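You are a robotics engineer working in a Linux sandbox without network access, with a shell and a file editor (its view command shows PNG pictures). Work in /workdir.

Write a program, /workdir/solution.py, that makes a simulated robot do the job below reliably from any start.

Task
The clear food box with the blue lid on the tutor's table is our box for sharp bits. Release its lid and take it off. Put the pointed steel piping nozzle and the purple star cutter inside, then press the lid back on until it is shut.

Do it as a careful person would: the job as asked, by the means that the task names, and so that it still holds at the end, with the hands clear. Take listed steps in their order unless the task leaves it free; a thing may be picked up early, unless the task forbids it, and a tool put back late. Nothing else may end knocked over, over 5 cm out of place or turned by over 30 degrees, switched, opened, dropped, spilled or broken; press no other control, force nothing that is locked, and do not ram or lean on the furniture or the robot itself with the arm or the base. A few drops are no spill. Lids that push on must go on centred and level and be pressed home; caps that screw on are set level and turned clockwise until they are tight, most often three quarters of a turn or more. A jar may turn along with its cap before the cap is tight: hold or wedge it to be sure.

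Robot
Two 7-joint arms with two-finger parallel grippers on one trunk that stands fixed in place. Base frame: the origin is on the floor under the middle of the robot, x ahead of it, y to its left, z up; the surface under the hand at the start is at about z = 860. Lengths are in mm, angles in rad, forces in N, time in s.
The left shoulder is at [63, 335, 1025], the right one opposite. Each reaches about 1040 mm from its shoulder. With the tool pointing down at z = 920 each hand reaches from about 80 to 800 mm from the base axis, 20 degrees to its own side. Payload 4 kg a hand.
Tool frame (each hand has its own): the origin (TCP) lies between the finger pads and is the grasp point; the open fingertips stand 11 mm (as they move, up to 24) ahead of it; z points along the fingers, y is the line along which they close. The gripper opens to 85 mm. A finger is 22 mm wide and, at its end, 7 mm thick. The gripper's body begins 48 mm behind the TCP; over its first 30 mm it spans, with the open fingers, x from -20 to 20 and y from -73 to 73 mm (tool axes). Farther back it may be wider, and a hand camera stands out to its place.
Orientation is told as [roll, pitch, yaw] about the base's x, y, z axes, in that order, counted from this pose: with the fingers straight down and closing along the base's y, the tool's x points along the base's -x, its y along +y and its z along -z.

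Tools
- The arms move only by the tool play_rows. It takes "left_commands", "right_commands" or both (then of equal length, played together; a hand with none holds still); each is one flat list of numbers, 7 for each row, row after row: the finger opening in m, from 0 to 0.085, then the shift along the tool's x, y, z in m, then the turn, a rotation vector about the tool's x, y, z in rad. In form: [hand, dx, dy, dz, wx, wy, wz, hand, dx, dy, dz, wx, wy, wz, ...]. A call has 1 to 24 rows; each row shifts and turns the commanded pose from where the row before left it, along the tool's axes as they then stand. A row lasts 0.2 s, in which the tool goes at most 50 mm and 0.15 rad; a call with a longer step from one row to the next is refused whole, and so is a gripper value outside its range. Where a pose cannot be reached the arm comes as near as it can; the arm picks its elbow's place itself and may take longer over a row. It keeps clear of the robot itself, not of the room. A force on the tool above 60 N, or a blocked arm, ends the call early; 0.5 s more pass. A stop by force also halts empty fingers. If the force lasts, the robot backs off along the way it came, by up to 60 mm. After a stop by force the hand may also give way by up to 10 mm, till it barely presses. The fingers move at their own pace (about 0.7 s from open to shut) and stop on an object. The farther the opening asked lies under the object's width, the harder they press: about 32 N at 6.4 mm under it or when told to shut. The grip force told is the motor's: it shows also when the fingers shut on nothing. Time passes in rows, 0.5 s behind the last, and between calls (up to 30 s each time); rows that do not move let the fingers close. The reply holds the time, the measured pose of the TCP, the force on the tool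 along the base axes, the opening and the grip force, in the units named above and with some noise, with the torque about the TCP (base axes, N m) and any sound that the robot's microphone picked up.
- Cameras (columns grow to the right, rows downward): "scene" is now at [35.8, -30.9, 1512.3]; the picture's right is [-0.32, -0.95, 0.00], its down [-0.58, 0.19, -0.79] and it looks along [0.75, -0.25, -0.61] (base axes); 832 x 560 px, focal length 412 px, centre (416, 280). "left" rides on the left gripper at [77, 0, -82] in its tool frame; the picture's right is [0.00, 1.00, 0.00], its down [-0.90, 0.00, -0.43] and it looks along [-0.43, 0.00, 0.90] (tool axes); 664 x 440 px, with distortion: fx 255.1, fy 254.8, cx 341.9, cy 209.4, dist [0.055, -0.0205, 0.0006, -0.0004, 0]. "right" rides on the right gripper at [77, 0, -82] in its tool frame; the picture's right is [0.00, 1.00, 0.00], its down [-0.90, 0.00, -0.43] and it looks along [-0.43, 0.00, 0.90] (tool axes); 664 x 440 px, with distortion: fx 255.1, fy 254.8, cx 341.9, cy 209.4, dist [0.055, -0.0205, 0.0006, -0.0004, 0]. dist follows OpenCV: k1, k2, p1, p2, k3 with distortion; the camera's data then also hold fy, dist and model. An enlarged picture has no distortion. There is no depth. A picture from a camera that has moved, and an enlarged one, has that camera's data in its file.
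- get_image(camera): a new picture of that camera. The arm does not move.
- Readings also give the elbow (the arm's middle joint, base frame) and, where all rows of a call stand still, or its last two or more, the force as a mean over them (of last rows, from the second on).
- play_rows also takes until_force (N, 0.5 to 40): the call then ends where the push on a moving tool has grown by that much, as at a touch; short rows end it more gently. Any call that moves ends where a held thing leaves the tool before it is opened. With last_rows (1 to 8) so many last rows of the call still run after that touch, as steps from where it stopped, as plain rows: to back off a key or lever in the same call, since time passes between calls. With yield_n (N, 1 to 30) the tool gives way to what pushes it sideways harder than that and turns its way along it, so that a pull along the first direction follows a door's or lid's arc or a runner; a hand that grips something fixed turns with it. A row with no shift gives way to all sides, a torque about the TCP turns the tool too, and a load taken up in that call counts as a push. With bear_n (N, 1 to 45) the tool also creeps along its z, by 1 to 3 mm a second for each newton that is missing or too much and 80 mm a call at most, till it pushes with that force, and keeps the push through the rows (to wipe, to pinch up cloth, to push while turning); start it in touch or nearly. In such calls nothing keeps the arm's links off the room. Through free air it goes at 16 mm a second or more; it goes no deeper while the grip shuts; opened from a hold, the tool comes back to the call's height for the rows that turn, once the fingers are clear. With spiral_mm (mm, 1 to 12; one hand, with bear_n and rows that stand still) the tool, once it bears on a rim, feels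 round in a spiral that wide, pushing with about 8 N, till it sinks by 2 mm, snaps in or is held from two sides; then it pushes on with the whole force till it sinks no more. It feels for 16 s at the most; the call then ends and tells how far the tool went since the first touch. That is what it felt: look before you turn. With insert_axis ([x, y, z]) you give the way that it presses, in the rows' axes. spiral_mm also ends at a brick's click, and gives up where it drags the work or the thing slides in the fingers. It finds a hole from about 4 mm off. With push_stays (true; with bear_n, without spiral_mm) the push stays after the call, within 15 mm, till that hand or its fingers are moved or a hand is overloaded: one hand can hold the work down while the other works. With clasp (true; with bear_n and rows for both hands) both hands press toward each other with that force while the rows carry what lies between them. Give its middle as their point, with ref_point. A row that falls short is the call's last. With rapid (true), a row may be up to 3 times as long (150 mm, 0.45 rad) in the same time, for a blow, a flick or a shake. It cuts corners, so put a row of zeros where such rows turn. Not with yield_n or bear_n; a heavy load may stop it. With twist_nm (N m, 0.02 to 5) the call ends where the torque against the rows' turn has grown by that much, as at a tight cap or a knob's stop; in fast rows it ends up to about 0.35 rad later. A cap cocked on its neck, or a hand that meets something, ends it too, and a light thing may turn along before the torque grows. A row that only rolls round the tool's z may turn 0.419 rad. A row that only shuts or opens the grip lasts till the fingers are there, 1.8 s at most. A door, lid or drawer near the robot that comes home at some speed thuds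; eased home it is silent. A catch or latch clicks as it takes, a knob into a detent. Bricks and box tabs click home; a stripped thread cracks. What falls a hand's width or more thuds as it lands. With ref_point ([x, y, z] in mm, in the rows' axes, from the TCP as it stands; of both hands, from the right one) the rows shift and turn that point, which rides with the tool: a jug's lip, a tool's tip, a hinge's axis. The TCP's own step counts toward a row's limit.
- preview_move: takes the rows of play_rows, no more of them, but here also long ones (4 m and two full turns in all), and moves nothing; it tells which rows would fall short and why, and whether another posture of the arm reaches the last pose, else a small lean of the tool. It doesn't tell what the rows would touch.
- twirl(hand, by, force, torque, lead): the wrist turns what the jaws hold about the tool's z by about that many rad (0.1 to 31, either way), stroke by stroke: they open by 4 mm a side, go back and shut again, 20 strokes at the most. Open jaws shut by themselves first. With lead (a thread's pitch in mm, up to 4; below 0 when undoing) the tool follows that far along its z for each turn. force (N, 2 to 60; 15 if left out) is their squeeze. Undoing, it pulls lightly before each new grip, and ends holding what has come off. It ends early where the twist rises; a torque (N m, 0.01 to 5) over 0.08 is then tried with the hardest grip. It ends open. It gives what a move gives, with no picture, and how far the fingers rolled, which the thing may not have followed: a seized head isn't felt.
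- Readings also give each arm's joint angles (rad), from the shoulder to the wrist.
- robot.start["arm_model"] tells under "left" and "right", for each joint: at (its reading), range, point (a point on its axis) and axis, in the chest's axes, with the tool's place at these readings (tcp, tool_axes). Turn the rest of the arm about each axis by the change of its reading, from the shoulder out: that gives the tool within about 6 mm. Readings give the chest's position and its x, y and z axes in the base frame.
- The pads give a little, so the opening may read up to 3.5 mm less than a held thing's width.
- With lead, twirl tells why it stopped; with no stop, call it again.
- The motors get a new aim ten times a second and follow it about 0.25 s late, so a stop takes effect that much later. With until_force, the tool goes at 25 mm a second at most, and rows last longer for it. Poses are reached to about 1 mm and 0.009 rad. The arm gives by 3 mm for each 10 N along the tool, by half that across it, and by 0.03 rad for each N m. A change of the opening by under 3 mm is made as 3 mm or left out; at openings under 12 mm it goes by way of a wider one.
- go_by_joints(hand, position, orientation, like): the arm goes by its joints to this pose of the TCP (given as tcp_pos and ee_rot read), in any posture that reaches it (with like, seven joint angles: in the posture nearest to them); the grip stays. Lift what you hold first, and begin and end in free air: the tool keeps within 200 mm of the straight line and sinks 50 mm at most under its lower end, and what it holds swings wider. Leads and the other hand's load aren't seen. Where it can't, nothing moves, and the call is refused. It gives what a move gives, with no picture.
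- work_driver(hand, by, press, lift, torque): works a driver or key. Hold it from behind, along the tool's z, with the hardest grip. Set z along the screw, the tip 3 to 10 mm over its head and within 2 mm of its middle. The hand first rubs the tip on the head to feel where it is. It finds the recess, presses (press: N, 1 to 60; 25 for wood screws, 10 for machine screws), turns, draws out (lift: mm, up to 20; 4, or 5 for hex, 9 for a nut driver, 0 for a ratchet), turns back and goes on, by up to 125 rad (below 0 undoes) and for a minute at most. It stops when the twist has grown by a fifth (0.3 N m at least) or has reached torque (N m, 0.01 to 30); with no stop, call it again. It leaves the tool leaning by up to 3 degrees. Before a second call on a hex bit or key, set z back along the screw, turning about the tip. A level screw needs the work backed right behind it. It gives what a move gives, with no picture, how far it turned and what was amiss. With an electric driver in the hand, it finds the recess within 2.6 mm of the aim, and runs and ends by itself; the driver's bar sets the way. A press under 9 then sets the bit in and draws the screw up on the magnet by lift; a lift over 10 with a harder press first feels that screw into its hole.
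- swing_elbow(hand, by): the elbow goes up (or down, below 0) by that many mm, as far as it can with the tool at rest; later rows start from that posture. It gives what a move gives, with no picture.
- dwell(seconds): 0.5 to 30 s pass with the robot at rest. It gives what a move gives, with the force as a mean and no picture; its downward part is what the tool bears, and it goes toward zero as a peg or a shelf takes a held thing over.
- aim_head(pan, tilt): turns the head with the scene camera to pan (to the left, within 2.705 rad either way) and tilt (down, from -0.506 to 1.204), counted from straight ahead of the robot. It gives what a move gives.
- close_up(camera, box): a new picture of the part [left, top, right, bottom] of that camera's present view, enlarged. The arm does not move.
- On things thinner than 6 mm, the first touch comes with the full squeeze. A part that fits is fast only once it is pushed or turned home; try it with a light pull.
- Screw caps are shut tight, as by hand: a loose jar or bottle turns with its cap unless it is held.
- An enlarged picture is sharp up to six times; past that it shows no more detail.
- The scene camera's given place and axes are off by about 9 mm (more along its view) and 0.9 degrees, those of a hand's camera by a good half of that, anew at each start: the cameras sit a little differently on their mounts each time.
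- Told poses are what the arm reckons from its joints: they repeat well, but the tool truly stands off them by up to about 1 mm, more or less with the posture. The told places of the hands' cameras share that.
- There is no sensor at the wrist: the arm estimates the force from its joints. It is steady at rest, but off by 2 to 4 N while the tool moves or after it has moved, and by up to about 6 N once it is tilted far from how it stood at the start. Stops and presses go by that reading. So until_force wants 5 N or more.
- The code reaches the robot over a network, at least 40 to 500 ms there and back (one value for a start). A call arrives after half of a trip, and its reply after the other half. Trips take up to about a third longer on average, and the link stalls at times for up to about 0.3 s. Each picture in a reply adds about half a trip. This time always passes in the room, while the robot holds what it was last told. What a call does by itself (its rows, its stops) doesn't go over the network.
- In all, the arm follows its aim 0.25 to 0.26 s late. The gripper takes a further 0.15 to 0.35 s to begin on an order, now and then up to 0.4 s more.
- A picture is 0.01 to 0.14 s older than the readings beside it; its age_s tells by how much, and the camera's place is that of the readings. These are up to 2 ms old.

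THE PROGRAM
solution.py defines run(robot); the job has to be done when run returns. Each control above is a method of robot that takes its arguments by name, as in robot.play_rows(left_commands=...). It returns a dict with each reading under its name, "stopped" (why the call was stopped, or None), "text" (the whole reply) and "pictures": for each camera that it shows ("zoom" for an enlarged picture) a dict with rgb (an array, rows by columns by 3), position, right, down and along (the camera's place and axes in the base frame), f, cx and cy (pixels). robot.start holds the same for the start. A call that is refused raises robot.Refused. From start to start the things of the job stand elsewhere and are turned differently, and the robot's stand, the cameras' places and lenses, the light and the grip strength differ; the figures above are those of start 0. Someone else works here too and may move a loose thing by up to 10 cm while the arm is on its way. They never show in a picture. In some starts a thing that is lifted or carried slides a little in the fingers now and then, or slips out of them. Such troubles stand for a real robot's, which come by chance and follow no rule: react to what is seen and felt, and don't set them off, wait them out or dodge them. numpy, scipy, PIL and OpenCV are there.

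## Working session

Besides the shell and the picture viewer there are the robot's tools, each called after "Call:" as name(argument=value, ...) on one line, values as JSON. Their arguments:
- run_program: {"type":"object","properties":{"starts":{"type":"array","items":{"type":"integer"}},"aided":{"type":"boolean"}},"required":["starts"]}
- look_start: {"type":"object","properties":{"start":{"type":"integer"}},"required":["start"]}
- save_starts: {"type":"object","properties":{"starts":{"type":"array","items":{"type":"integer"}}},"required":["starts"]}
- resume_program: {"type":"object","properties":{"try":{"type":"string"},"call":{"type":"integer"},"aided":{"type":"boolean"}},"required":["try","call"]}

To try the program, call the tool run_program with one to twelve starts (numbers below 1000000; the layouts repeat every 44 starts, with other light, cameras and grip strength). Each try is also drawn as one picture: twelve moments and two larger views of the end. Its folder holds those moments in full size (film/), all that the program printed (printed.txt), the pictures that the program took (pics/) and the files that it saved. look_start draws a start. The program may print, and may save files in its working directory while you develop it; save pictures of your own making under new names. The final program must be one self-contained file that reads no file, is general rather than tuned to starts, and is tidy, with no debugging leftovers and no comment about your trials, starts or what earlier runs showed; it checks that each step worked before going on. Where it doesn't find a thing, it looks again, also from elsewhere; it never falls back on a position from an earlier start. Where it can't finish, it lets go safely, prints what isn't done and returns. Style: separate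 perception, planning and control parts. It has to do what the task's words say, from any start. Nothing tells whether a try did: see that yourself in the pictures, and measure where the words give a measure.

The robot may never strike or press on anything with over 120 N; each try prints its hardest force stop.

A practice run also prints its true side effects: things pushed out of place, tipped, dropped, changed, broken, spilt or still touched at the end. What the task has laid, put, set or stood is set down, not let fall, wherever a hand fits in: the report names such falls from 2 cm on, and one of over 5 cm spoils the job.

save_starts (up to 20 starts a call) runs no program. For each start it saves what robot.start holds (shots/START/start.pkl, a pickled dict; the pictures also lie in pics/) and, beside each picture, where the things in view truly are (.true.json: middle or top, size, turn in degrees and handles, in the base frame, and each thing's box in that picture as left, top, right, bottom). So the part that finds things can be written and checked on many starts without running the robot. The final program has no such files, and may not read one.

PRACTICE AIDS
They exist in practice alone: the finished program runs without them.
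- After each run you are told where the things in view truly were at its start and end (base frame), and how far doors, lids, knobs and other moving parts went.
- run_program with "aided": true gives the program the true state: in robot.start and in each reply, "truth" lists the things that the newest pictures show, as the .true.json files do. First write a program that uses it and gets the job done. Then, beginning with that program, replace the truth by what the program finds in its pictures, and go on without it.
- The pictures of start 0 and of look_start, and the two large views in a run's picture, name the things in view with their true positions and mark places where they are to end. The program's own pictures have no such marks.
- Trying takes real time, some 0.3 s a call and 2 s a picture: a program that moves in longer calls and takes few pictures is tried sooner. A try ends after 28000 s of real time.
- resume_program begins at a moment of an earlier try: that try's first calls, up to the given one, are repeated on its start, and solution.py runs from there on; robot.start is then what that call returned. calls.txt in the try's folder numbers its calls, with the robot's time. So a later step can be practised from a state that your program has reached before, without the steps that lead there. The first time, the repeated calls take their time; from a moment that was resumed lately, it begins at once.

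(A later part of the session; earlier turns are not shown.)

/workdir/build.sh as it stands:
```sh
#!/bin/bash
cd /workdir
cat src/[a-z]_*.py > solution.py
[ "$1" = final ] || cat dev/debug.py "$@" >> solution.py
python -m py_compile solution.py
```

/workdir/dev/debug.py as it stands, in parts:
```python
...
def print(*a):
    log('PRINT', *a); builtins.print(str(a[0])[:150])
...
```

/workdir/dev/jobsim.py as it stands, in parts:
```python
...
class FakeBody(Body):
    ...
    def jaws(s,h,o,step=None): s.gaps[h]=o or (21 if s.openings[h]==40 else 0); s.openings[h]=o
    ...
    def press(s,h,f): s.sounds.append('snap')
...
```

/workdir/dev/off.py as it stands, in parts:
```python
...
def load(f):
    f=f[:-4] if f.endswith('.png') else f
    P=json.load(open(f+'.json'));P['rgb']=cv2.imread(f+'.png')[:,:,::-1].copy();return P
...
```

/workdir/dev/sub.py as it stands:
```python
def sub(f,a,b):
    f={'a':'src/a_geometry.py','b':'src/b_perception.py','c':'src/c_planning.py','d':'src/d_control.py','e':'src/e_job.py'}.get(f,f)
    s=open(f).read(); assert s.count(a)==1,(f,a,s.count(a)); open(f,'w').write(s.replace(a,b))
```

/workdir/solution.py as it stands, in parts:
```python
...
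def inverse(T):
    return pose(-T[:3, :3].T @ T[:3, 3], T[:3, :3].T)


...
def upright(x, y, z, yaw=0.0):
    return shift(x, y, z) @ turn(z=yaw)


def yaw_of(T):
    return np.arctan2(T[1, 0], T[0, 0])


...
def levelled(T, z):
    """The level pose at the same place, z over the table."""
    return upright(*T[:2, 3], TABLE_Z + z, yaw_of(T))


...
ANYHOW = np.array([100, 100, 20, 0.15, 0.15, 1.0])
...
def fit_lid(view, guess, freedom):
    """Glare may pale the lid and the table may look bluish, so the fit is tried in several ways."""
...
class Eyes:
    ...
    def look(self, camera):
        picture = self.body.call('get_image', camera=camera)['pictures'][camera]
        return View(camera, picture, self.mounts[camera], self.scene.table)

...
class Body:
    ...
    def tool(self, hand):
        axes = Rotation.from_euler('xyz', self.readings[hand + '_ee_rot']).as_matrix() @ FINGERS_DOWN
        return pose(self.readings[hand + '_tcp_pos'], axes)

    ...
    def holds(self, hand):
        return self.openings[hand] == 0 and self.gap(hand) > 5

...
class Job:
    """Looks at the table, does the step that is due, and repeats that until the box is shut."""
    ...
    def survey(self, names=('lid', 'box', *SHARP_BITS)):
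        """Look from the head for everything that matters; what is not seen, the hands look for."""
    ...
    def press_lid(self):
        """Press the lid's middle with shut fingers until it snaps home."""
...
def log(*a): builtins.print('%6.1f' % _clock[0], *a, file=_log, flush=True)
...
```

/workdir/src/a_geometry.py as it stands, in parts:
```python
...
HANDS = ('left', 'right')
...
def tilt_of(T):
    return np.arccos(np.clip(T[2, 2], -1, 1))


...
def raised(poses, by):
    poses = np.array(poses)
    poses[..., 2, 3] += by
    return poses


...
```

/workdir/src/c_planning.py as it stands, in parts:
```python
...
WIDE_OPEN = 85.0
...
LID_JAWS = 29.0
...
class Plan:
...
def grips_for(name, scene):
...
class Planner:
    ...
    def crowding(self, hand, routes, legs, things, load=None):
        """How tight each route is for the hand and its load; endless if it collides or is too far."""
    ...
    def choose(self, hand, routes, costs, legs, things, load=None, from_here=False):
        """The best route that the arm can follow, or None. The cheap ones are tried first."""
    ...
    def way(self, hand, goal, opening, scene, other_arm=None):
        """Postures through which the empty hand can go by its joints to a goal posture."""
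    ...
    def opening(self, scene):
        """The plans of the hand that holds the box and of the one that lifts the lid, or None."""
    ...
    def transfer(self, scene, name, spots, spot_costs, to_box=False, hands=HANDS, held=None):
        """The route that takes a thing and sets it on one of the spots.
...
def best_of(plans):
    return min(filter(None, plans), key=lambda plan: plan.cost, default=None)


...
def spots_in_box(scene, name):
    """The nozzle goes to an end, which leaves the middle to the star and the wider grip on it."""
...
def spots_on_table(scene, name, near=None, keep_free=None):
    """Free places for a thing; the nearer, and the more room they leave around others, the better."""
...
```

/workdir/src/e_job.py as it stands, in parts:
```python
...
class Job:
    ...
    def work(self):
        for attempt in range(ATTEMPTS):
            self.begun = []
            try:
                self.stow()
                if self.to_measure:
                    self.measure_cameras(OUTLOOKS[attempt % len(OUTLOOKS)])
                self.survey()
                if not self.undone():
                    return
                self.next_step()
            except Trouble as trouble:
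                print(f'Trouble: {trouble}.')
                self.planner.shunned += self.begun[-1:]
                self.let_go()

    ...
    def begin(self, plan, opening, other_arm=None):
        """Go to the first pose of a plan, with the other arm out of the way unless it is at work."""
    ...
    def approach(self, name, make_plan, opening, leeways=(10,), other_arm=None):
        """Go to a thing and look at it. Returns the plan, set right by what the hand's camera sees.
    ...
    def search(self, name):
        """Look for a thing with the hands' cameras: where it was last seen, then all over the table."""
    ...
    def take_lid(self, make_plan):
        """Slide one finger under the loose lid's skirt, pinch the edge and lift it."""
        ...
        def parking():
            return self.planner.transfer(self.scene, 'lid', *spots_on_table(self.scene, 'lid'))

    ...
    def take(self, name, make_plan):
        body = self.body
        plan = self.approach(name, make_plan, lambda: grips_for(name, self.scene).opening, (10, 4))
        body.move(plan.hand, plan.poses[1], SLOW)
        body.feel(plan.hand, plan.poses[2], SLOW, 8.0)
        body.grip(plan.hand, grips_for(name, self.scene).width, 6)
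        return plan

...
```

```bash
cd /workdir; cat > /tmp/t2.py <<'E'
from inhand import *
C=pickle.load(open('/tmp/inhand.pkl','rb')); R=pickle.load(open('/tmp/R.pkl','rb'))
np.set_printoptions(precision=1,suppress=True,linewidth=200)
for c,r in zip(C,R):
    if '96' in c['run'] or abs(r[1,3])>1.2 or abs(r[0,3])>2:
        print(c['run'][5:],c['t'],c['stage'][:6],r[0,[0,1,2,3,4,6,7,8]],round(r[0,5],2),'|',r[1,[0,1,2,3,4]],round(r[1,5],2))
E
./py /tmp/t2.py; ./lg 039_start96 150 | sed -n '/put_lid_on/,$p' | head -90
```

```text
037_start33 311.2 seat_l [ 0.7  2.  -2.2  2.9 -0.4 -1.6  0.8  1.8] 0.67 | [-0.3  0.9 -1.3  1.1 -0.7] 0.71
037_start39 368.5 seat_l [-1.9  0.9 -2.2  2.1  0.2  2.   1.2  2.1] 0.78 | [-0.7 -1.5 -0.2  0.   0. ] 0.69
039_start88 131.7 lay_li [-1.6  3.7 -2.2  2.1  1.3  0.8  2.1  2.4] 0.79 | [ 0.   0.3 -1.2 -0.6  0.5] 0.68
039_start90 154.3 lay_li [-0.6  3.5 -1.   2.5  1.1  0.6  1.7  2. ] 0.77 | [0.2 0.8 0.  0.2 0.7] 0.64
039_start90 408.8 take_l [-1.   4.  -1.3  2.7  1.   1.8  1.5  1.5] 0.78 | [-0.1  1.7 -0.4  0.8  0.7] 0.65
039_start91 123.4 lay_li [-1.1  3.3 -0.3 -0.3 -0.3 -0.7  0.8  0.9] 0.68 | [-1.7  2.9 -0.2 -1.2 -0.4] 0.77
039_start93 300.9 take_l [-0.2  1.6 -0.3  2.5 -0.2 -2.8  1.3  1.6] 0.73 | [-0.9  0.4 -0.1  0.7 -0.7] 0.71
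039_start96 175.9 lay_li [-2.9  3.9 -0.9  2.7  0.7 -3.   1.4  1.5] 0.74 | [-2.3  2.  -0.5  1.  -0. ] 0.74
039_start96 328.5 take_l [ 1.   0.9 -0.6 -0.6  1.2  0.   1.1  0.6] 0.72 | [ 0.9  0.5 -0.4 -1.3  0.8] 0.71
039_start96 336.7 take_l [ 1.2  2.5 -0.6  2.4  0.3  0.1  2.4  2.7] 0.77 | [ 2.8 -0.7  0.  -0.7 -1.3] 0.66
039_start96 350.0 seat_l [ 0.2  2.4 -2.   1.5 -1.2  2.5  2.   2. ] 0.79 | [ 1.8 -0.3  0.1 -0.5 -0.3] 0.71
039_start96 402.0 lay_li [ 4.8  2.8 -1.  -2.1  1.9 -3.8 -0.   0.3] 0.75 | [ 4.4  2.9 -1.  -2.4  1.9] 0.77
039_start96 448.3 lay_li [-2.9  3.7 -1.   2.2  1.  -1.2  0.1 -0.3] 0.75 | [-0.1  2.4 -0.7  2.6  0.6] 0.73
039_start96 490.0 lay_li [-2.5  3.4 -0.3  3.1  1.  -2.7  0.8  0.8] 0.75 | [-2.3  2.5 -0.1  2.2  0.7] 0.74
039_start96 533.2 lay_li [-2.9  3.1 -1.   2.7  1.3 -3.5  0.9  0.5] 0.76 | [-2.6  2.3 -0.8  2.1  1.1] 0.76
039_start96 578.7 lay_li [-1.4  1.5 -0.   1.1  0.8 -4.7  0.6  0.6] 0.71 | [-1.1  0.8  0.2  0.4  0.5] 0.7
039_start96 621.5 lay_li [-0.8  0.2  0.8  0.2  1.  -3.6 -0.4 -0.5] 0.67 | [-1.1  0.8  0.6  0.7  1.1] 0.68
039_start96 662.7 lay_li [-0.   0.2  0.5 -0.6  1.  -3.5 -0.3 -0.3] 0.68 | [-0.2  0.6  0.4 -0.3  1.1] 0.69
039_start96 704.2 lay_li [-0.5  0.7  0.2 -0.   0.3 -3.4 -0.6 -1.1] 0.69 | [-1.2  2.1 -0.1  1.2  0.7] 0.74
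039_start96 748.7 lay_li [-0.9 -0.3  1.1 -0.6  0.6 -4.  -0.5 -0.8] 0.68 | [-1.5  0.8  0.8  0.3  0.9] 0.68
 299.7 >> put_lid_on #179
 308.1  -  plan right cost 0.3 None [0.78, 0.7, -0.0, 1.13, 0.37, 0.84, -0.7] [0.78, 0.7, -0.01, 1.12, 0.38, 0.85, -0.7]
 308.1  =  box right (681.4 128.4 860.0 y86.0 t0.0)  truth ([682.0, 130.0, 890.0], 87.0, 0, 308)
 308.1 >> take_lid #183
 311.4    #184 play r 1  [630.3, 117.8, 1005.3] [0.004, 0.569, -2.88] F [0.9, -1.3, 1.6] gap 28.8  
 317.6  -  plan right cost 2.6 (681.4 128.4 913.0 y-94.0 t0.0) [-0.04, 0.55, -0.5, 2.25, -0.73, -0.76, -1.01] [-0.02, 0.54, -0.47, 2.25, -0.71, -0.75,
 317.6  =  lid right (752.2 -226.3 870.0 y-92.1 t0.0)  truth ([753.0, -225.0, 878.0], 89.0, 0, 318)
 320.2    #189 play r 6  [679.6, -223.7, 894.5] [-0.969, 0.0, 1.531] F [-0.6, -1.0, 4.3] gap 28.8  
 321.1    #190 play r 1  [679.5, -223.6, 894.9] [-0.97, 0.0, 1.531] F [-0.5, -1.0, 4.0] gap 28.8  
 322.3    #191 play r 3  [679.3, -223.2, 891.1] [-0.972, 0.0, 1.539] F [-0.7, -1.7, 6.3] gap 28.4  
 325.7    #192 play r 14  [700.0, -224.0, 891.2] [-0.969, 0.0, 1.531] F [-4.1, -0.2, 6.5] gap 28.4  
 327.3    #193 play r 1  [699.8, -223.5, 889.7] [-0.972, 0.0, 1.531] F [-0.4, -0.1, 2.0] gap 20.5  
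 328.5    #194 play r 3  [699.9, -223.3, 902.5] [-0.974, 0.0, 1.531] F [0.0, -0.7, 0.4] gap 20.5  
 328.5  =  in hand [ 0.3 -0.3  0.5  0.   1.1  0.6] (757.9 -225.9 884.4 y-91.6 t1.2) ([757.0, -225.0, 893.0], 89.0, 0, 328)
 330.4    #196 play r 5  [700.4, -223.5, 964.1] [-0.974, 0.0, 1.531] F [-0.2, -0.3, 0.8] gap 20.5  
 335.8    #197 play r 24  [613.6, 119.2, 958.3] [-1.227, 0.015, 1.487] F [-0.6, -2.0, 3.0] gap 20.5  
 336.7    #198 play r 1  [610.6, 133.1, 957.5] [-1.236, 0.016, 1.487] F [-0.5, -1.8, 3.1] gap 20.5  
 336.7  =  in hand [-1.2  2.2 -0.9  0.   1.3  2. ] (673.6 128.7 954.7 y-91.6 t15.3) ([669.0, 130.0, 963.0], 86.0, 15, 337)
 336.7 >> hook_lid #199
 337.9    #200 play r 2  [608.2, 137.6, 949.0] [-1.243, 0.032, 1.449] F [-0.4, -2.1, 3.7] gap 20.5  
 338.7    #201 play r 1  [609.5, 135.7, 949.3] [-1.241, 0.031, 1.449] F [-1.1, -1.1, 3.7] gap 20.5  
 341.9    #202 play r 14 {'until_force': 5.0} [608.7, 136.4, 936.2] [-1.241, 0.024, 1.44] F [-0.1, -0.7, 2.5] gap 20.5 STOP stopped in row 12 (right h
 343.5    #203 play r 5 {'until_force': 5.0} [608.9, 135.3, 929.5] [-1.241, 0.029, 1.448] F [-0.3, -1.2, 3.6] gap 20.5  
 343.5 >> seat_lid right #203
 345.5    #204 play r 7  [619.6, 136.1, 928.2] [-1.241, 0.029, 1.448] F [-1.6, -2.2, 2.9] gap 20.5  
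 347.1    #205 play r 5  [621.7, 134.7, 933.0] [-1.11, 0.031, 1.445] F [-0.1, -0.7, 1.8] gap 20.5  
 348.8    #206 play r 5  [629.3, 135.3, 935.6] [-0.972, 0.054, 1.455] F [-1.2, 0.5, 4.0] gap 20.5  
 350.0    #207 play r 3 {'until_force': 5.0} [630.4, 134.8, 933.9] [-0.956, 0.049, 1.457] F [-1.6, -1.1, 5.9] gap 20.5  
 350.0  =  in hand [ 3.  -0.9  2.2  1.9 -0.5 -0.7] (688.8 125.0 916.0 y-94.6 t1.4) ([688.0, 128.0, 925.0], 84.0, 3, 350)
 351.9    #209 play r 1  [630.2, 134.6, 933.5] [-0.958, 0.052, 1.457] F [-1.3, -1.0, 2.4] gap 28.8  
 353.9    #210 play r 7  [610.9, 136.0, 932.6] [-0.948, 0.035, 1.459] F [0.9, 1.2, 1.9] gap 28.8  
 355.7    #211 play r 6  [550.8, 144.0, 976.6] [-0.948, 0.035, 1.459] F [0.4, -0.3, 1.9] gap 28.8  
 366.8 >> survey #214
 366.8  =  lid scene (684.8 125.9 917.5 y-96.5 t4.4)  truth ([687.0, 128.0, 924.0], 84.0, 4, 359)
 366.8 >> press_lid #216
 369.1    #217 play l 1  [358.0, 579.4, 1221.1] [0.0, 0.143, -2.442] F [-0.1, 0.1, 1.6] gap 84.7  
 373.2  -  plan left cost 0.5 None [0.23, 0.58, -0.0, 1.07, -0.14, 1.22, 0.5] [0.22, 0.58, -0.02, 1.08, -0.12, 1.22, 0.49]
 373.2  =  lid left (687.3 129.5 915.1 y-96.3 t3.7)  truth ([687.0, 128.0, 924.0], 84.0, 4, 373)
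 373.2 >> park_lid #221
 373.2 >> take_lid #221
 385.3  -  plan right cost 1.8 (719.9 -82.1 870.0 y-96.3 t0.0) [0.89, 0.87, -0.5, 1.35, 1.5, 1.33, -0.43] [0.92, 0.86, -0.46, 1.35, 1.48, 1.3, -0.43]
 385.3  =  lid right (686.7 125.6 916.4 y-96.5 t4.3)  truth ([687.0, 128.0, 924.0], 84.0, 4, 385)
 387.8    #228 play r 6  [608.2, 134.2, 932.7] [1.032, -0.049, -1.681] F [0.1, -1.9, 2.9] gap 28.8  
 387.8  =  lid right (687.7 125.6 915.1 y-98.1 t5.0)  truth ([687.0, 128.0, 924.0], 84.0, 4, 388)
 389.2    #230 play r 1  [614.3, 137.1, 934.5] [1.04, -0.056, -1.714] F [-1.0, -1.6, 2.6] gap 28.8  
 390.0    #231 play r 1  [615.5, 137.1, 935.0] [1.04, -0.054, -1.712] F [-0.8, -1.1, 2.4] gap 28.8  
 391.2    #232 play r 3  [614.4, 136.8, 930.7] [1.04, -0.056, -1.712] F [-0.9, -0.2, 4.9] gap 28.8  
 394.7    #233 play r 14  [634.7, 134.5, 931.7] [1.031, -0.056, -1.712] F [-1.1, 0.2, 1.7] gap 28.8  
 396.1    #234 play r 1  [634.7, 134.6, 932.4] [1.031, -0.056, -1.712] F [0.0, -0.9, 1.6] gap 20.5  
 398.4    #235 play r 5  [632.8, 133.7, 932.4] [1.241, -0.005, -1.71] F [-1.2, -0.8, 2.5] gap 20.5  
 400.2    #236 play r 2  [622.8, 134.9, 931.3] [1.239, 0.005, -1.709] F [0.3, -1.4, 3.2] gap 20.5  
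 402.0    #237 play r 6  [622.8, 135.7, 960.3] [1.244, -0.003, -1.716] F [0.2, -1.3, 0.9] gap 20.5  
 402.0 >> lay_lid_down right #237
 402.0  =  in hand [ 3.3 -1.2 -3.6 -3.8 -0.   0.3] (682.7 123.6 954.1 y-98.1 t11.9) ([679.0, 129.0, 963.0], 84.0, 10, 402)
 403.6    #239 play r 1  [622.9, 135.6, 955.5] [1.244, -0.003, -1.716] F [-0.7, -0.6, 2.6] gap 20.5  
 407.0    #240 play r 14  [663.5, -69.8, 963.5] [1.037, -0.002, -1.711] F [0.0, -0.4, 0.5] gap 20.5  
 409.6    #241 play r 13 {'until_force': 8.0} [663.1, -69.2, 929.7] [1.054, 0.0, -1.71] F [0.5, 0.1, 2.7] gap 20.5 STOP stopped in row 10 (right hand)
 410.8    #242 play r 6 {'until_force': 8.0} [663.1, -68.8, 929.7] [1.047, 0.0, -1.717] F [-1.6, -1.1, 2.8] gap 20.5 STOP stopped in row 3 (right hand
 411.8    #243 play r 2  [664.5, -70.1, 932.0] [1.035, 0.002, -1.717] F [-0.1, -0.8, 1.4] gap 28.8  
 413.9    #244 play r 7  [645.2, -67.0, 933.4] [1.035, 0.002, -1.715] F [0.3, -1.6, 2.1] gap 28.8  
 415.7    #245 play r 6  [581.1, -57.5, 971.7] [1.037, 0.002, -1.715] F [0.6, -0.1, 2.7] gap 28.8  
 422.3 >> survey #247
 422.3  =  lid scene (717.8 -79.3 914.5 y-95.6 t0.4)  truth ([719.0, -77.0, 921.0], 84.0, 0, 416)
 422.3 >> park_lid #249
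 422.3 >> take_lid #249
 426.2    #250 play l 1  [358.3, 579.3, 1221.5] [0.002, 0.139, -2.44] F [1.2, 0.3, -0.2] gap 29.3  
 432.4  -  plan left cost 0.7 (719.9 -82.1 870.0 y-95.6 t0.0) [0.95, 0.59, -0.0, 1.78, 1.56, 0.67, -0.56] [0.94, 0.59, -0.01, 1.77, 1.55, 0.67, -0.55]
 432.4  =  lid left (719.8 -74.8 912.6 y-95.6 t0.4)  truth ([719.0, -77.0, 921.0], 84.0, 0, 432)
 435.1    #255 play l 6  [642.0, -67.5, 932.4] [-0.978, 0.005, 1.475] F [0.2, 0.7, 1.3] gap 29.3  
 435.1  =  lid left (720.5 -75.8 912.0 y-93.6 t1.5)  truth ([719.0, -77.0, 921.0], 84.0, 0, 435)
 436.5    #257 play l 1  [647.2, -72.3, 936.7] [-0.975, -0.033, 1.505] F [0.6, -1.4, 0.0] gap 29.3  
 437.3    #258 play l 1  [648.6, -71.2, 937.1] [-0.967, -0.023, 1.505] F [-0.1, -0.4, -0.9] gap 29.3  
 438.8    #259 play l 4  [648.0, -72.4, 931.5] [-0.974, -0.029, 1.511] F [0.4, -0.3, -1.0] gap 29.3  
 442.2    #260 play l 14  [668.5, -73.0, 933.2] [-0.974, -0.029, 1.511] F [1.3, -0.1, -0.1] gap 29.3  
 443.6    #261 play l 1  [668.4, -73.1, 933.1] [-0.974, -0.029, 1.511] F [1.4, -0.1, 0.1] gap 20.5  
 445.5    #262 play l 6  [665.5, -72.8, 932.0] [-1.236, -0.002, 1.51] F [1.8, 0.6, -0.3] gap 20.5  
 446.5    #263 play l 2  [655.5, -72.1, 933.2] [-1.245, -0.002, 1.51] F [3.1, 0.2, -1.1] gap 20.5  
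 448.3    #264 play l 6  [656.5, -70.8, 959.9] [-1.236, 0.009, 1.51] F [1.7, 0.2, -0.8] gap 20.5  
 448.3 >> lay_lid_down left #264
 448.3  =  in hand [-2.1  0.9 -1.  -1.2  0.1 -0.3] (718.9 -72.5 956.3 y-93.8 t14.0) ([713.0, -75.0, 965.0], 84.0, 13, 448)
 449.7    #266 play l 1  [656.4, -71.0, 953.3] [-1.236, 0.007, 1.51] F [1.7, -0.1, 1.4] gap 20.5  
 451.0    #267 play l 3  [660.1, -80.4, 962.6] [-0.993, -0.003, 1.513] F [0.3, -0.6, 0.5] gap 20.5  
 453.2    #268 play l 13 {'until_force': 8.0} [661.5, -81.1, 942.1] [-1.016, -0.023, 1.511] F [0.3, 0.6, -0.2] gap 20.9 STOP stopped in row 8 (left ha
 454.6    #269 play l 9 {'until_force': 8.0} [662.2, -80.7, 940.6] [-1.016, -0.026, 1.516] F [0.4, 1.0, 1.0] gap 20.9 STOP stopped in row 4 (left hand
 455.6    #270 play l 2  [663.7, -81.2, 942.9] [-1.007, -0.014, 1.515] F [1.2, -0.1, -2.3] gap 28.8  
 457.6    #271 play l 7  [643.6, -79.9, 943.8] [-1.009, -0.014, 1.515] F [0.4, 0.1, 0.7] gap 28.8  
 459.4    #272 play l 6  [579.9, -76.4, 984.6] [-1.009, -0.014, 1.513] F [1.2, -1.2, 0.0] gap 28.8  
 465.6 >> survey #274
 465.6  =  lid scene (718.3 -83.3 925.6 y-89.9 t9.1)  truth ([720.0, -82.0, 930.0], 90.0, 10, 459)
 465.6 >> park_lid #276
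```

```bash
cd /workdir; for r in runs/03[3-9]_*; do n=$(grep -c 'PRINT Trouble' $r/log.txt 2>/dev/null); [ "$n" != 0 ] && echo "$r: $(grep 'PRINT' $r/log.txt | sed 's/.*PRINT //; s/Trouble: //' | uniq -c | head -5 | sed 's/^ *//' | cut -c1-60 | tr '\n' '|')"; done; ls runs | wc -l; grep -l TIPPED runs/03*/log.txt
```

```text
runs/035_start23: 1 the left hand lost what it held.|1 Done: both sharp bits are in the shut box.|
runs/035_start24: 1 the right hand lost what it held.|1 Done: both sharp bits are in the shut box.|
runs/035_start29: 1 the right fingers shut to 0 mm instead of 52.|1 Done: both sharp bits are in the shut box.|
runs/035_start30: 1 the right hand lost what it held.|7 the open box is not seen.|1 no hand has a free route.|2 the open box is not seen.|1 Not done: the lid is not shut.|
runs/035_start32: 1 the left hand does not see the nozzle.|1 Done: both sharp bits are in the shut box.|
runs/037_start34: 1 there is no free route for the lid.|10 no hand has a free route.|1 Not done: the lid is not shut.|
runs/037_start36: 13 no hand has a free route.|1 Not done: the nozzle is not in the box, the star is not in|
runs/037_start37: 1 the left hand does not see the nozzle.|1 Done: both sharp bits are in the shut box.|
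runs/037_start42: 1 the right hand does not see the nozzle.|1 Done: both sharp bits are in the shut box.|
runs/037_start43: 1 the left fingers shut to 0 mm instead of 21.|1 Trouble while letting go: the left hand lost what it held.|13 the hands cannot get at the box.|1 Not done: the nozzle is not in the box, the star is not in|
runs/038_start36: 12 the right hand does not see the star.|1 Not done: the star is not in the box, the lid is not shut.|
runs/038_start43: 1 the right fingers shut to 72 mm instead of 77.|1 Done: both sharp bits are in the shut box.|
runs/039_start89: 1 the left hand lost what it held.|12 no hand has a free route.|1 Not done: the nozzle is not in the box, the star is not in|
runs/039_start90: 1 the nozzle does not stay in its place.|1 Done: both sharp bits are in the shut box.|
runs/039_start93: 1 the right hand does not see the nozzle.|1 Done: both sharp bits are in the shut box.|
111
runs/031_start11/log.txt
```

```bash
cd /workdir; ./lg 039_start89 150 | sed -n '/put_in/,$p' | head -50
```

```text
 152.0 >> put_in nozzle #88
 158.7    #89 play l 1  [358.3, 579.5, 1221.1] [-0.002, 0.147, -2.445] F [1.0, 0.9, -0.1] gap 38.0  
 164.0  -  plan left cost 4.0 (680.8 -11.1 864.0 y-90.1 t0.0) [0.2, 0.86, 0.0, 0.74, -0.05, 1.2, 1.06] [0.2, 0.86, -0.02, 0.74, -0.03, 1.19, 1.05]
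 164.0  =  nozzle left (813.2 152.5 860.0 y0.0 t0.0)  truth ([814.0, 152.0, 881.0], -56.0, 0, 164)
 166.8    #94 play l 8  [789.3, 161.4, 951.2] [0.009, 0.345, 2.791] F [2.7, -0.5, 0.8] gap 38.0  
 166.8       icing [813.4 153.  883.1] 0.1
 166.8  =  nozzle left (813.5 153.0 860.0 y0.0 t0.0)  truth ([814.0, 152.0, 881.0], -56.0, 0, 167)
 168.2    #97 play l 1  [789.1, 162.0, 953.0] [-0.004, 0.353, 2.795] F [1.3, -1.1, 1.2] gap 38.0  
 171.0    #98 play l 11 {'until_force': 8.0} [805.8, 155.4, 903.6] [0.005, 0.352, 2.787] F [0.5, -1.7, 0.8] gap 38.0  
 172.3    #99 play l 1  [805.8, 155.4, 904.1] [0.003, 0.352, 2.787] F [0.5, -1.4, 0.9] gap 14.8  
 174.3    #100 play l 6  [805.8, 156.6, 988.4] [-0.003, 0.349, 2.794] F [0.5, -0.8, 0.8] gap 14.8  
 176.2    #101 play l 14  [751.7, 88.3, 988.6] [0.002, 0.347, 2.272] F [1.4, 0.4, -0.5] gap 0.0 STOP stopped in row 7 (left hand): the held thing left
 176.2 PRINT Trouble: the left hand lost what it held.
 176.2 >> let_go #101
 181.6 >> survey #103
 181.6  =  lid scene (751.7 -170.5 870.0 y-91.8 t0.0)  truth ([755.0, -166.0, 878.0], 90.0, 0, 176)
 181.6  =  box scene (680.9 38.9 860.0 y89.9 t0.0)  truth ([681.0, 39.0, 890.0], 90.0, 0, 182)
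 181.6  =  nozzle scene (743.0 105.4 860.0 y0.0 t0.0)  truth ([740.0, 106.0, 881.0], -63.0, 0, 182)
 181.6  =  star scene (598.9 -280.9 860.0 y5.2 t0.0)  truth ([599.0, -276.0, 870.0], 150.0, 0, 182)
 181.6 >> put_in nozzle #110
 181.6 >> set_aside nozzle #110
 181.6 PRINT Trouble: no hand has a free route.
 181.6 >> let_go #110
 181.6 >> survey #110
 181.6  =  lid scene (751.7 -170.5 870.0 y-91.7 t0.0)  truth ([755.0, -166.0, 878.0], 90.0, 0, 176)
 181.6  =  box scene (680.9 38.9 860.0 y89.9 t0.0)  truth ([681.0, 39.0, 890.0], 90.0, 0, 182)
 181.6  =  nozzle scene (743.2 105.5 860.0 y0.0 t0.0)  truth ([740.0, 106.0, 881.0], -63.0, 0, 182)
 181.6  =  star scene (599.0 -280.9 860.0 y5.2 t0.0)  truth ([599.0, -276.0, 870.0], 150.0, 0, 182)
 181.6 >> put_in nozzle #116
 181.6 >> set_aside nozzle #116
 181.6 PRINT Trouble: no hand has a free route.
 181.6 >> let_go #116
 181.6 >> survey #116
 181.6  =  lid scene (751.7 -170.4 870.0 y-91.5 t0.0)  truth ([755.0, -166.0, 878.0], 90.0, 0, 176)
 181.6  =  box scene (680.9 38.9 860.0 y89.9 t0.0)  truth ([681.0, 39.0, 890.0], 90.0, 0, 182)
 181.6  =  nozzle scene (743.1 105.5 860.0 y0.0 t0.0)  truth ([740.0, 106.0, 881.0], -63.0, 0, 182)
 181.6  =  star scene (598.9 -280.9 860.0 y5.1 t0.0)  truth ([599.0, -276.0, 870.0], 150.0, 0, 182)
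 181.6 >> put_in nozzle #122
 181.6 >> set_aside nozzle #122
 181.6 PRINT Trouble: no hand has a free route.
 181.6 >> let_go #122
 181.6 >> survey #122
 181.6  =  lid scene (751.7 -170.5 870.0 y-91.7 t0.0)  truth ([755.0, -166.0, 878.0], 90.0, 0, 176)
 181.6  =  box scene (680.9 38.9 860.0 y89.9 t0.0)  truth ([681.0, 39.0, 890.0], 90.0, 0, 182)
 181.6  =  nozzle scene (743.2 105.5 860.0 y0.0 t0.0)  truth ([740.0, 106.0, 881.0], -63.0, 0, 182)
 181.6  =  star scene (598.9 -280.9 860.0 y5.2 t0.0)  truth ([599.0, -276.0, 870.0], 150.0, 0, 182)
 181.6 >> put_in nozzle #128
 181.6 >> set_aside nozzle #128
 181.6 PRINT Trouble: no hand has a free route.
 181.6 >> let_go #128
```

```bash
cd /workdir; cat > /tmp/e.py <<'E'
from sub import sub
sub('b','''ANYHOW = np.array([100, 100, 20, 0.15, 0.15, 1.0])
''','''ANYHOW = np.array([100, 100, 20, 0.15, 0.15, 1.0])
UNTURNED = np.array([100, 100, 20, 0.15, 0.15, 1e-5])
''')
sub('e','''        """The tool's pose in the frame of the lid that it holds."""
        guess = self.body.tool(hand) @ inverse(grip)
        sighting = fit_lid(self.eyes.look(hand), guess, ANYHOW)
''','''        """The tool's pose in the frame of the lid that it holds. Glare can feign a slight turn of it."""
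        view, guess = self.eyes.look(hand), self.body.tool(hand) @ inverse(grip)
        sighting = fit_lid(view, guess, ANYHOW)
        if abs(yaw_of(inverse(guess) @ sighting.pose)) < 0.055:
            sighting = fit_lid(view, guess, UNTURNED)
''')
sub('e','''        if name == 'lid' and self.lid_shut:
            self.scene.box = levelled(found, 0)
''','''        if name == 'lid' and (self.lid_shut or lid_is_seated(found)):
            self.scene.box = levelled(found, 0)
''')
E
./py /tmp/e.py
cat > /tmp/x96.py <<'E'

def run(robot):
    job=Job(robot); job.to_measure=[]; job.lid_shut=False; job.boxed={'nozzle','star'}
    M=MOUNTS
    job.eyes.mounts.update({k:np.array(v) for k,v in M.items()})
    job.scene.table=np.array(TABLE)
    job.scene.lid=upright(687,128,915,np.radians(84)); job.scene.box=levelled(job.scene.lid,0)
    global lid_is_seated
    job.survey(('lid',))
    lid_is_seated=lambda lid: True
    job.open_box=lambda: None
    job.press_lid()
    log(job.lid_shut, job.body.sounds); builtins.print(job.lid_shut, job.body.sounds)
    job.eyes.look('left')
E
./py - <<'E' >> /tmp/x96.py
import pickle
M=pickle.load(open('/workdir/runs/039_start96/meta.pkl','rb'))
m={x['camera']:x['mount'].tolist() for x in M}
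print('MOUNTS=',m); print('TABLE=',M[-1]['scene']['table'].tolist())
E
./build.sh /tmp/x96.py; tail -c 300 solution.py
```

```text
 [0.00586911917178878, -1.782183365392805e-06, 0.9999827765701623, -7.261262289318277], [0.0, 0.0, 0.0, 1.0]]}
TABLE= [[0.9998476951563913, -0.01745240643728351, 0.0, 576.8483848855928], [0.01745240643728351, 0.9998476951563913, 0.0, 90.46864030139581], [0.0, 0.0, 1.0, 860.0], [0.0, 0.0, 0.0, 1.0]]
```

Call:
resume_program(try="039_start96", call=214, aided=true)

```text
start 96: the program ran to its end; ended at 390 s after 14 calls; force stops 0; side effects: none; picture: runs/040_start96/film.png
truly, at the start (base frame, mm): food box middle [680.0, 126.0, 890.0], turned 90.0 degrees; used piping nozzle middle [549.0, 104.0, 881.0], turned 86.0 degrees; star cookie cutter middle [606.0, -107.0, 870.0], turned 13.0 degrees; right tutor socket switch middle [322.0, 127.0, 931.0], turned to -7.0 degrees (shut -7.0, open 7.0); left tutor socket switch middle [322.0, 83.0, 931.0], turned to -7.0 degrees (shut -7.0, open 7.0); plain cookie middle [460.0, -24.0, 864.0], turned 90.0 degrees; lid middle [680.0, 126.0, 919.0], turned 90.0 degrees
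truly, at the end (base frame, mm): food box middle [688.0, 127.0, 890.0], turned 84.0 degrees; star cookie cutter middle [689.0, 123.0, 874.0], turned 67.0 degrees; lid middle [688.0, 127.0, 919.0], turned 84.0 degrees; plain cookie middle [460.0, -24.0, 864.0], turned 90.0 degrees; two-tier marbled cake middle [575.0, 485.0, 991.0], turned 90.0 degrees; right tutor socket switch middle [322.0, 127.0, 931.0], turned to -7.0 degrees (shut -7.0, open 7.0); left tutor socket switch middle [322.0, 83.0, 931.0], turned to -7.0 degrees (shut -7.0, open 7.0)
truly, parts that move: right tutor socket switch turns from -7 (shut) to 7 (open) degrees: -7 at the start, -7 to -7 on the way, -7 at the end; left tutor socket switch turns from -7 (shut) to 7 (open) degrees: -7 at the start, -7 to -7 on the way, -7 at the end
True ['snap']
```

```bash
cd /workdir; cat > /tmp/e.py <<'E'
from sub import sub
sub('c','''def lid_is_seated(lid):
    """Whether the lid's skirt is down over the rim all round."""
    return tilt_of(lid) < 0.06 and''','''def lid_is_seated(lid, most_tilt=0.06):
    """Whether the lid's skirt is down over the rim all round."""
    return tilt_of(lid) < most_tilt and''')
sub('e','if not lid_is_seated(scene.lid):','if not lid_is_seated(scene.lid, 0.09):')
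# the plan carries its opening
sub('c','''    choice: int
''','''    choice: int
    opening: float
''')
sub('c','''                return Plan(hand, routes[batch[best]], path[best, marks], totals[best], batch[best])''',
'''                choice = batch[best]
                return Plan(hand, routes[choice], path[best, marks], totals[best], choice, legs[0].opening)''')
sub('c','return plan and replace(plan, grip=grips[plan.choice])','return plan and replace(plan, opening=40, grip=grips[plan.choice])')
sub('c','''    def transfer(self, scene, name, spots, spot_costs, to_box=False, hands=HANDS, held=None):''',
'''    def transfer(self, scene, name, spots, spot_costs, to_box=False, hands=HANDS, held=None, snug=False):''')
sub('c','''        tool's pose in the thing's frame) the hand has the thing already and starts where it is.
        """
        grips, thing = grips_for(name, scene), getattr(scene, name)
''','''        tool's pose in the thing's frame) the hand has the thing already and starts where it is.
        With snug the fingers open only just wide enough.
        """
        grips, thing = grips_for(name, scene), getattr(scene, name)
        if snug:
            grips = replace(grips, opening=(grips.opening + grips.width) / 2)
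''')
sub('c','''        spots, costs = spots_in_box(scene, name)
        for short in (0, 7, 14, 21):
            plan = self.transfer(scene, name, raised(spots, short), costs, True, hands, held)
            if plan:
                return plan
        return None
''','''        spots, costs = spots_in_box(scene, name)
        return first_of(self.transfer(scene, name, raised(spots, short), costs, True, hands, held, snug)
                        for short in (0, 7, 14, 21) for snug in (False, True))

    def aside(self, scene, name, **wishes):
        """The route that takes a thing to a free place on the table."""
        spots = spots_on_table(scene, name, **wishes)
        return first_of(self.transfer(scene, name, *spots, snug=snug) for snug in (False, True))
''')
sub('c','''def over_box(''','''def first_of(plans):
    return next(filter(None, plans), None)


def over_box(''')
sub('c','''        return best_of(self.choose(hand, routes, costs + self.crowding(hand, routes, legs, things), legs, things)
                       for hand in HANDS)
''','''        plan = best_of(self.choose(hand, routes, costs + self.crowding(hand, routes, legs, things), legs, things)
                       for hand in HANDS)
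        return plan and replace(plan, opening=WIDE_OPEN)
''')
sub('c','''                plans.append(replace(plan, grip=grips.ways[way[plan.choice], 2], spot=spots[spot[plan.choice]]))
''','''                plans.append(replace(plan, opening=LID_JAWS if name == 'lid' else grips.opening,
                                     grip=grips.ways[way[plan.choice], 2], spot=spots[spot[plan.choice]]))
''')
sub('e','def begin(self, plan, opening, other_arm=None):','def begin(self, plan, other_arm=None):')
sub('e','self.body.jaws(plan.hand, opening)','self.body.jaws(plan.hand, plan.opening)')
sub('e','def approach(self, name, make_plan, opening, leeways=(10,), other_arm=None):','def approach(self, name, make_plan, leeways=(10,), other_arm=None):')
sub('e','self.begin(make_plan(), opening(), other_arm)','self.begin(make_plan(), other_arm)')
sub('e','self.begin(plan, WIDE_OPEN).poses','self.begin(plan).poses')
sub('e','self.begin(plan, WIDE_OPEN).hand','self.begin(plan).hand')
sub('e','[None])[0], lambda: WIDE_OPEN, (10, 6))','[None])[0], (10, 6))')
sub('e','''lifter, holding_arm), lambda: 40,
                              other_arm=holding_arm)''','''lifter, holding_arm), other_arm=holding_arm)''')
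sub('e','make_plan, lambda: LID_JAWS, (10,)','make_plan, (10,)')
sub('e','self.planner.press(scene), lambda: WIDE_OPEN)','self.planner.press(scene))')
sub('e','make_plan, lambda: grips_for(name, self.scene).opening, (10, 4))','make_plan, (10, 4))')
sub('e','''        def parking():
            return self.planner.transfer(self.scene, 'lid', *spots_on_table(self.scene, 'lid'))

        plan = self.take_lid(parking)
''','''        plan = self.take_lid(lambda: self.planner.aside(self.scene, 'lid'))
''')
sub('e','''        def aside():
            return self.planner.transfer(self.scene, name, *spots_on_table(self.scene, name, **wishes))

        plan = self.take(name, aside)
''','''        plan = self.take(name, lambda: self.planner.aside(self.scene, name, **wishes))
''')
E
./py /tmp/e.py; cat dev/jobsim.py; cat dev/off.py | head -40
```

```text
"""jobsim.py first count: the job's logic and planning on random layouts, with ideal motion and sight"""
from off import *
import multiprocessing as mp, io, contextlib, traceback
class FakeBody(Body):
    def __init__(s,st):
        s.openings=dict.fromkeys(HANDS,85.0); s.gaps=dict(s.openings); s.sounds=[]; s.arms={h:Arm(st,h) for h in HANDS}
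        s.q={h:np.array(st[h+'_joint angles']) for h in HANDS}; s.width=21
    def call(s,*a,**k): pass
    def tool(s,h): return s.arms[h].forward(s.q[h][None])[0][0]
    def posture(s,h): return s.q[h].copy()
    def gap(s,h): return s.gaps[h]
    def move(s,h,goal,pace=0,exactly=False):
        q=s.q[h][None]
        for g in stations(s.tool(h)[None],goal[None],6)[0][1:]: q,ok=s.arms[h].track(q,g[None],5)
        s.q[h]=q[0]
        if s.gaps[h]==21: s.sounds.append('pop')
        if not ok[0] or (q[0]<s.arms[h].range[:,0]).any() or (q[0]>s.arms[h].range[:,1]).any(): raise Trouble('fell short')
    def feel(s,h,goal,pace=0,force=0): s.move(h,goal); return s.gaps[h]==0
    def jaws(s,h,o,step=None): s.gaps[h]=o or (21 if s.openings[h]==40 else 0); s.openings[h]=o
    def grip(s,h,w,l): s.openings[h]=0; s.gaps[h]=w
    def swing(s,h,tool,q): s.q[h]=q.copy()
    def press(s,h,f): s.sounds.append('snap')
class FakeEyes:
    def look(s,c): return c
def free(S,name,T,gap=25):
    R=dict(box=None,lid=None,nozzle=12,star=27,cookie=35,cake=122)
    def pts(n,T): return apply(T,rounded_outline(85,49,29,0) if R[n] is None else rounded_outline(*[R[n]]*3,0))
    def dist(n,T,p): return rounded_distance(apply(inverse(T),p),*((85,49,29) if R[n] is None else [R[n]]*3))
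    p=pts(name,T); l=apply(inverse(S.table),p)
    if l[:,0].min()<-195 or l[:,0].max()>296 or np.abs(l[:,1]).max()>502: return False
    for n in R:
        o=getattr(S,n)
        if n==name or o is None or {n,name}=={'box','lid'} and S.lid[2,3]>900: continue
        if min(dist(n,o,p).min(),dist(name,T,pts(n,o)).min())<gap: return False
    return True
def random_scene(r):
    T=true_scene(int(r.integers(44)))
    if r.random()<0.3: return T
    for n,lo,hi in (('nozzle',(-140,-290),(265,235)),('star',(-170,-476),(270,-60))):
        while True:
            P=upright(*(T.table[:2,3]+r.uniform(lo,hi)),860,r.uniform(0,6.3))
            if free(T,n,P,20) and P[0,3]<850 and np.hypot(P[0,3],P[1,3])<890: break
        setattr(T,n,P)
    return T
class Sim(Job):
    def __init__(s,seed):
        s.r=r=np.random.default_rng(seed); st=pickle.load(open('/workdir/shots/%d/start.pkl'%(seed%44),'rb'))
        class R: start=st
        Job.__init__(s,R); s.body=FakeBody(st); s.eyes=FakeEyes(); s.planner.posture_of=s.body.posture
        vars(s.scene).update(vars(random_scene(r))); s.first=replace(s.scene); s.notes=[]
        s.mover=r.choice(['nozzle','star','box','box','lid','shut','shut'])
    def shove(s,name):
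        S=s.scene; T=getattr(S,name)
        for _ in range(200):
            a=s.r.uniform(0,6.3); d=s.r.uniform(50,100); D=shift(d*np.cos(a),d*np.sin(a))
            inside=[n for n in s.boxed if name=='box']
            if free(replace(S,**dict.fromkeys(inside)),name,D@T) and np.hypot(*(D@T)[:2,3])<870: break
        else: return
        for n in [name]+inside+['lid']*bool(name=='box' and S.lid[2,3]>900): setattr(S,n,D@getattr(S,n))
        s.notes.append('[%s moved %s]'%(name,D[:2,3].round())); s.mover=None
    def measure_cameras(s,outlook):
        for h in HANDS:
            p=s.planner.views(s.scene,s.scene.lid[:3,3]+10*UP,[(150,-1.1),(150,1.1),(75,1.1),(75,-1.1)],[h],outlook)
            for t in s.begin(p,85).poses[:4]: s.body.move(h,t)
        s.to_measure=[]; s.stow()
    def survey(s,names=()): pass
    def locate(s,name,view):
        if s.mover=='shut' and name=='lid' and s.lid_shut and s.body.gaps[other_hand(view)]!=77: s.shove('box')
        elif s.mover==name and not s.lid_shut and (name!='lid' or lid_is_parked(s.scene)) and name not in s.boxed and (name!='box' or s.r.random()<0.4): s.shove(name)
        return True
    def lid_in_hand(s,h,g): return g
    def seat_lid(s,hand,seat,held):
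        for T in hooking(seat)[2:]@held: s.body.move(hand,T)
        s.scene.box=levelled(seat@shift(y=8),0); s.body.jaws(hand,LID_JAWS); s.leave_lid(hand,seat@shift(y=8))
for _n in 'set_aside park_lid shift_box'.split():
    if hasattr(Job,_n):
        def _g(s,*a,_n=_n,**k): s.notes.append(_n+str([x for x in a if isinstance(x,str)] or '')); return getattr(Job,_n)(s,*a,**k)
        setattr(Sim,_n,_g)
ATTEMPTS=12
def one(seed):
    t=time.time(); j=Sim(seed); out=io.StringIO()
    with contextlib.redirect_stdout(out):
        try: j.work()
        except Exception: print(traceback.format_exc().replace("\n"," ")[-400:])
    S=j.first; rel=lambda T:(T[:2,3]).round().astype(int).tolist()
    return seed,not j.undone(),'table %s box %s nozzle %s star %s'%tuple(map(rel,(S.table,S.box,S.nozzle,S.star))),list(dict.fromkeys(j.notes)),list(dict.fromkeys(out.getvalue().split('\n')))[:-1],j.undone(),round(time.time()-t)
if __name__=='__main__':
    seeds=range(int(sys.argv[1]),int(sys.argv[1])+int(sys.argv[2])) if sys.argv[1]!='-' else list(map(int,sys.argv[2:]))
    with mp.Pool(2) as P:
        for r in P.imap(one,seeds): print(*r,flush=True)
import sys,json,glob,pickle,time
sys.path.insert(0,'/workdir/dev')
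for _f in sorted(glob.glob('/workdir/src/[a-z]_*.py')): exec(compile(open(_f).read(),_f,'exec'))
from lay import layout
np.set_printoptions(suppress=True,precision=2,linewidth=170)
def load(f):
    f=f[:-4] if f.endswith('.png') else f
    P=json.load(open(f+'.json'));P['rgb']=cv2.imread(f+'.png')[:,:,::-1].copy();return P
def true_scene(s):
    T=layout(s);u=lambda n,z=0: upright(T[n][0],T[n][1],860+z,T[n][2])
    return Scene(table=upright(T['sw'][0]+253,T['sw'][1]+17,860),box=u('box'),lid=u('box',51),nozzle=u('nozzle'),star=u('star'),cookie=u('cookie'),cake=u('cake'))
def start_of(f): return int(f.split('_start')[1].split('/')[0].split('_')[0])
def save(name,im):
    cv2.imwrite(name,np.clip(im,0,255)[...,::-1].astype('u1') if im.ndim==3 else np.clip(im,0,255).astype('u1'))
def overlay(s,shape,scale=1):
    im=np.clip(s.view.rgb,0,255).astype('u1');im=cv2.resize(im,None,fx=scale,fy=scale)
    pts,_=outline_samples(s.view,shape,s.pose,2.0,LID_FLAPS if shape is LID_SHAPE else ())
    for p in s.view.project(apply(s.pose,pts)): cv2.circle(im,tuple(((p+.5)*scale).round().astype(int)),1,(255,0,0),-1)
    for p in s.pixels: cv2.circle(im,tuple(((p+.5)*scale).round().astype(int)),1,(0,255,0),-1)
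    return im
def mount(*v): return nudge(np.array(v)/[1,1,1,1000,1000,1000])
```

```bash
cd /workdir; cat > dev/shoves.py <<'E'
import re,glob,sys,numpy as np
for run in sorted(sum((glob.glob(g) for g in sys.argv[1:]),[])):
    last={}; stage=''; out=[]; grabbed=set()
    try: L=open(run+'/log.txt').read().split('\n')
    except: continue
    for l in L:
        m=re.search(r'>> (put_in|set_aside) (\w+)',l)
        if '>> ' in l and 'survey' not in l: stage=' '.join(l.split()[2:-1])
        if 'set_down' in l or 'lost what' in l or 'lay_lid' in l or 'hook_lid' in l: last.pop('lid',None) if 'lid' in l else [last.pop(k,None) for k in ('nozzle','star') if k in l or 'lost' in l]
        m=re.search(r'=  (\w+) (scene|left|right) .*truth \(\[(\S+), (\S+), (\S+)\]',l)
        if m:
            p=np.array([float(m[i]) for i in (3,4,5)]); n=m[1]
            if n in last and np.linalg.norm((p-last[n])[:2])>25 and abs(p[2]-last[n][2])<3: out.append('%s %s d=%d at %s (%s)'%(n,p[:2],np.linalg.norm(p-last[n]),l.split()[0],stage))
            last[n]=p
    if out: print(run[5:],out)
E
python dev/shoves.py 'runs/03[1-9]_*'; ls -d runs/03[1-9]_* | wc -l
```

```text
031_start5 ['star [622. -82.] d=83 at 214.8 (let_go)']
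031_start9 ['nozzle [543. 128.] d=99 at 175.0 (put_in nozzle)']
032_start11 ['nozzle [656. 258.] d=93 at 213.1 (put_in nozzle)']
032_start14 ['lid [705. 102.] d=31 at 225.8 (let_go)', 'lid [730. 101.] d=25 at 265.2 (let_go)']
032_start15 ['star [ 605. -385.] d=83 at 235.2 (put_in star)']
032_start17 ['nozzle [624.  47.] d=60 at 160.0 (put_in nozzle)', 'nozzle [600.  36.] d=26 at 165.3 (put_in nozzle)']
032_start18 ['nozzle [585. 241.] d=72 at 209.5 (put_in nozzle)']
034_start15 ['star [ 582. -395.] d=58 at 236.2 (put_in star)']
034_start19 ['box [ 752. -112.] d=80 at 210.1 (put_in nozzle)']
034_start21 ['nozzle [ 442. -192.] d=98 at 172.5 (put_in nozzle)']
035_start24 ['nozzle [548. 238.] d=63 at 174.8 (put_in nozzle)']
035_start26 ['nozzle [561. 155.] d=64 at 189.7 (put_in nozzle)']
035_start29 ['star [ 577. -246.] d=52 at 280.2 (let_go)']
035_start30 ['star [ 626. -388.] d=100 at 221.4 (put_in star)']
035_start32 ['nozzle [509. -31.] d=58 at 86.1 (set_aside nozzle)']
037_start33 ['nozzle [556. -29.] d=59 at 176.7 (put_in nozzle)']
037_start35 ['nozzle [545. -74.] d=92 at 174.2 (put_in nozzle)']
037_start37 ['nozzle [725.  58.] d=58 at 199.0 (put_in nozzle)']
037_start38 ['nozzle [447. 205.] d=50 at 190.4 (put_in nozzle)']
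037_start39 ['star [ 531. -394.] d=76 at 266.7 (put_in star)']
037_start42 ['nozzle [380.  99.] d=92 at 205.3 (put_in nozzle)']
039_start88 ['nozzle [591. 178.] d=58 at 177.8 (put_in nozzle)']
039_start91 ['nozzle [626. 121.] d=53 at 160.6 (put_in nozzle)']
039_start93 ['nozzle [567.  93.] d=58 at 165.4 (put_in nozzle)']
039_start95 ['star [ 537. -290.] d=84 at 232.1 (put_in star)']
60
```

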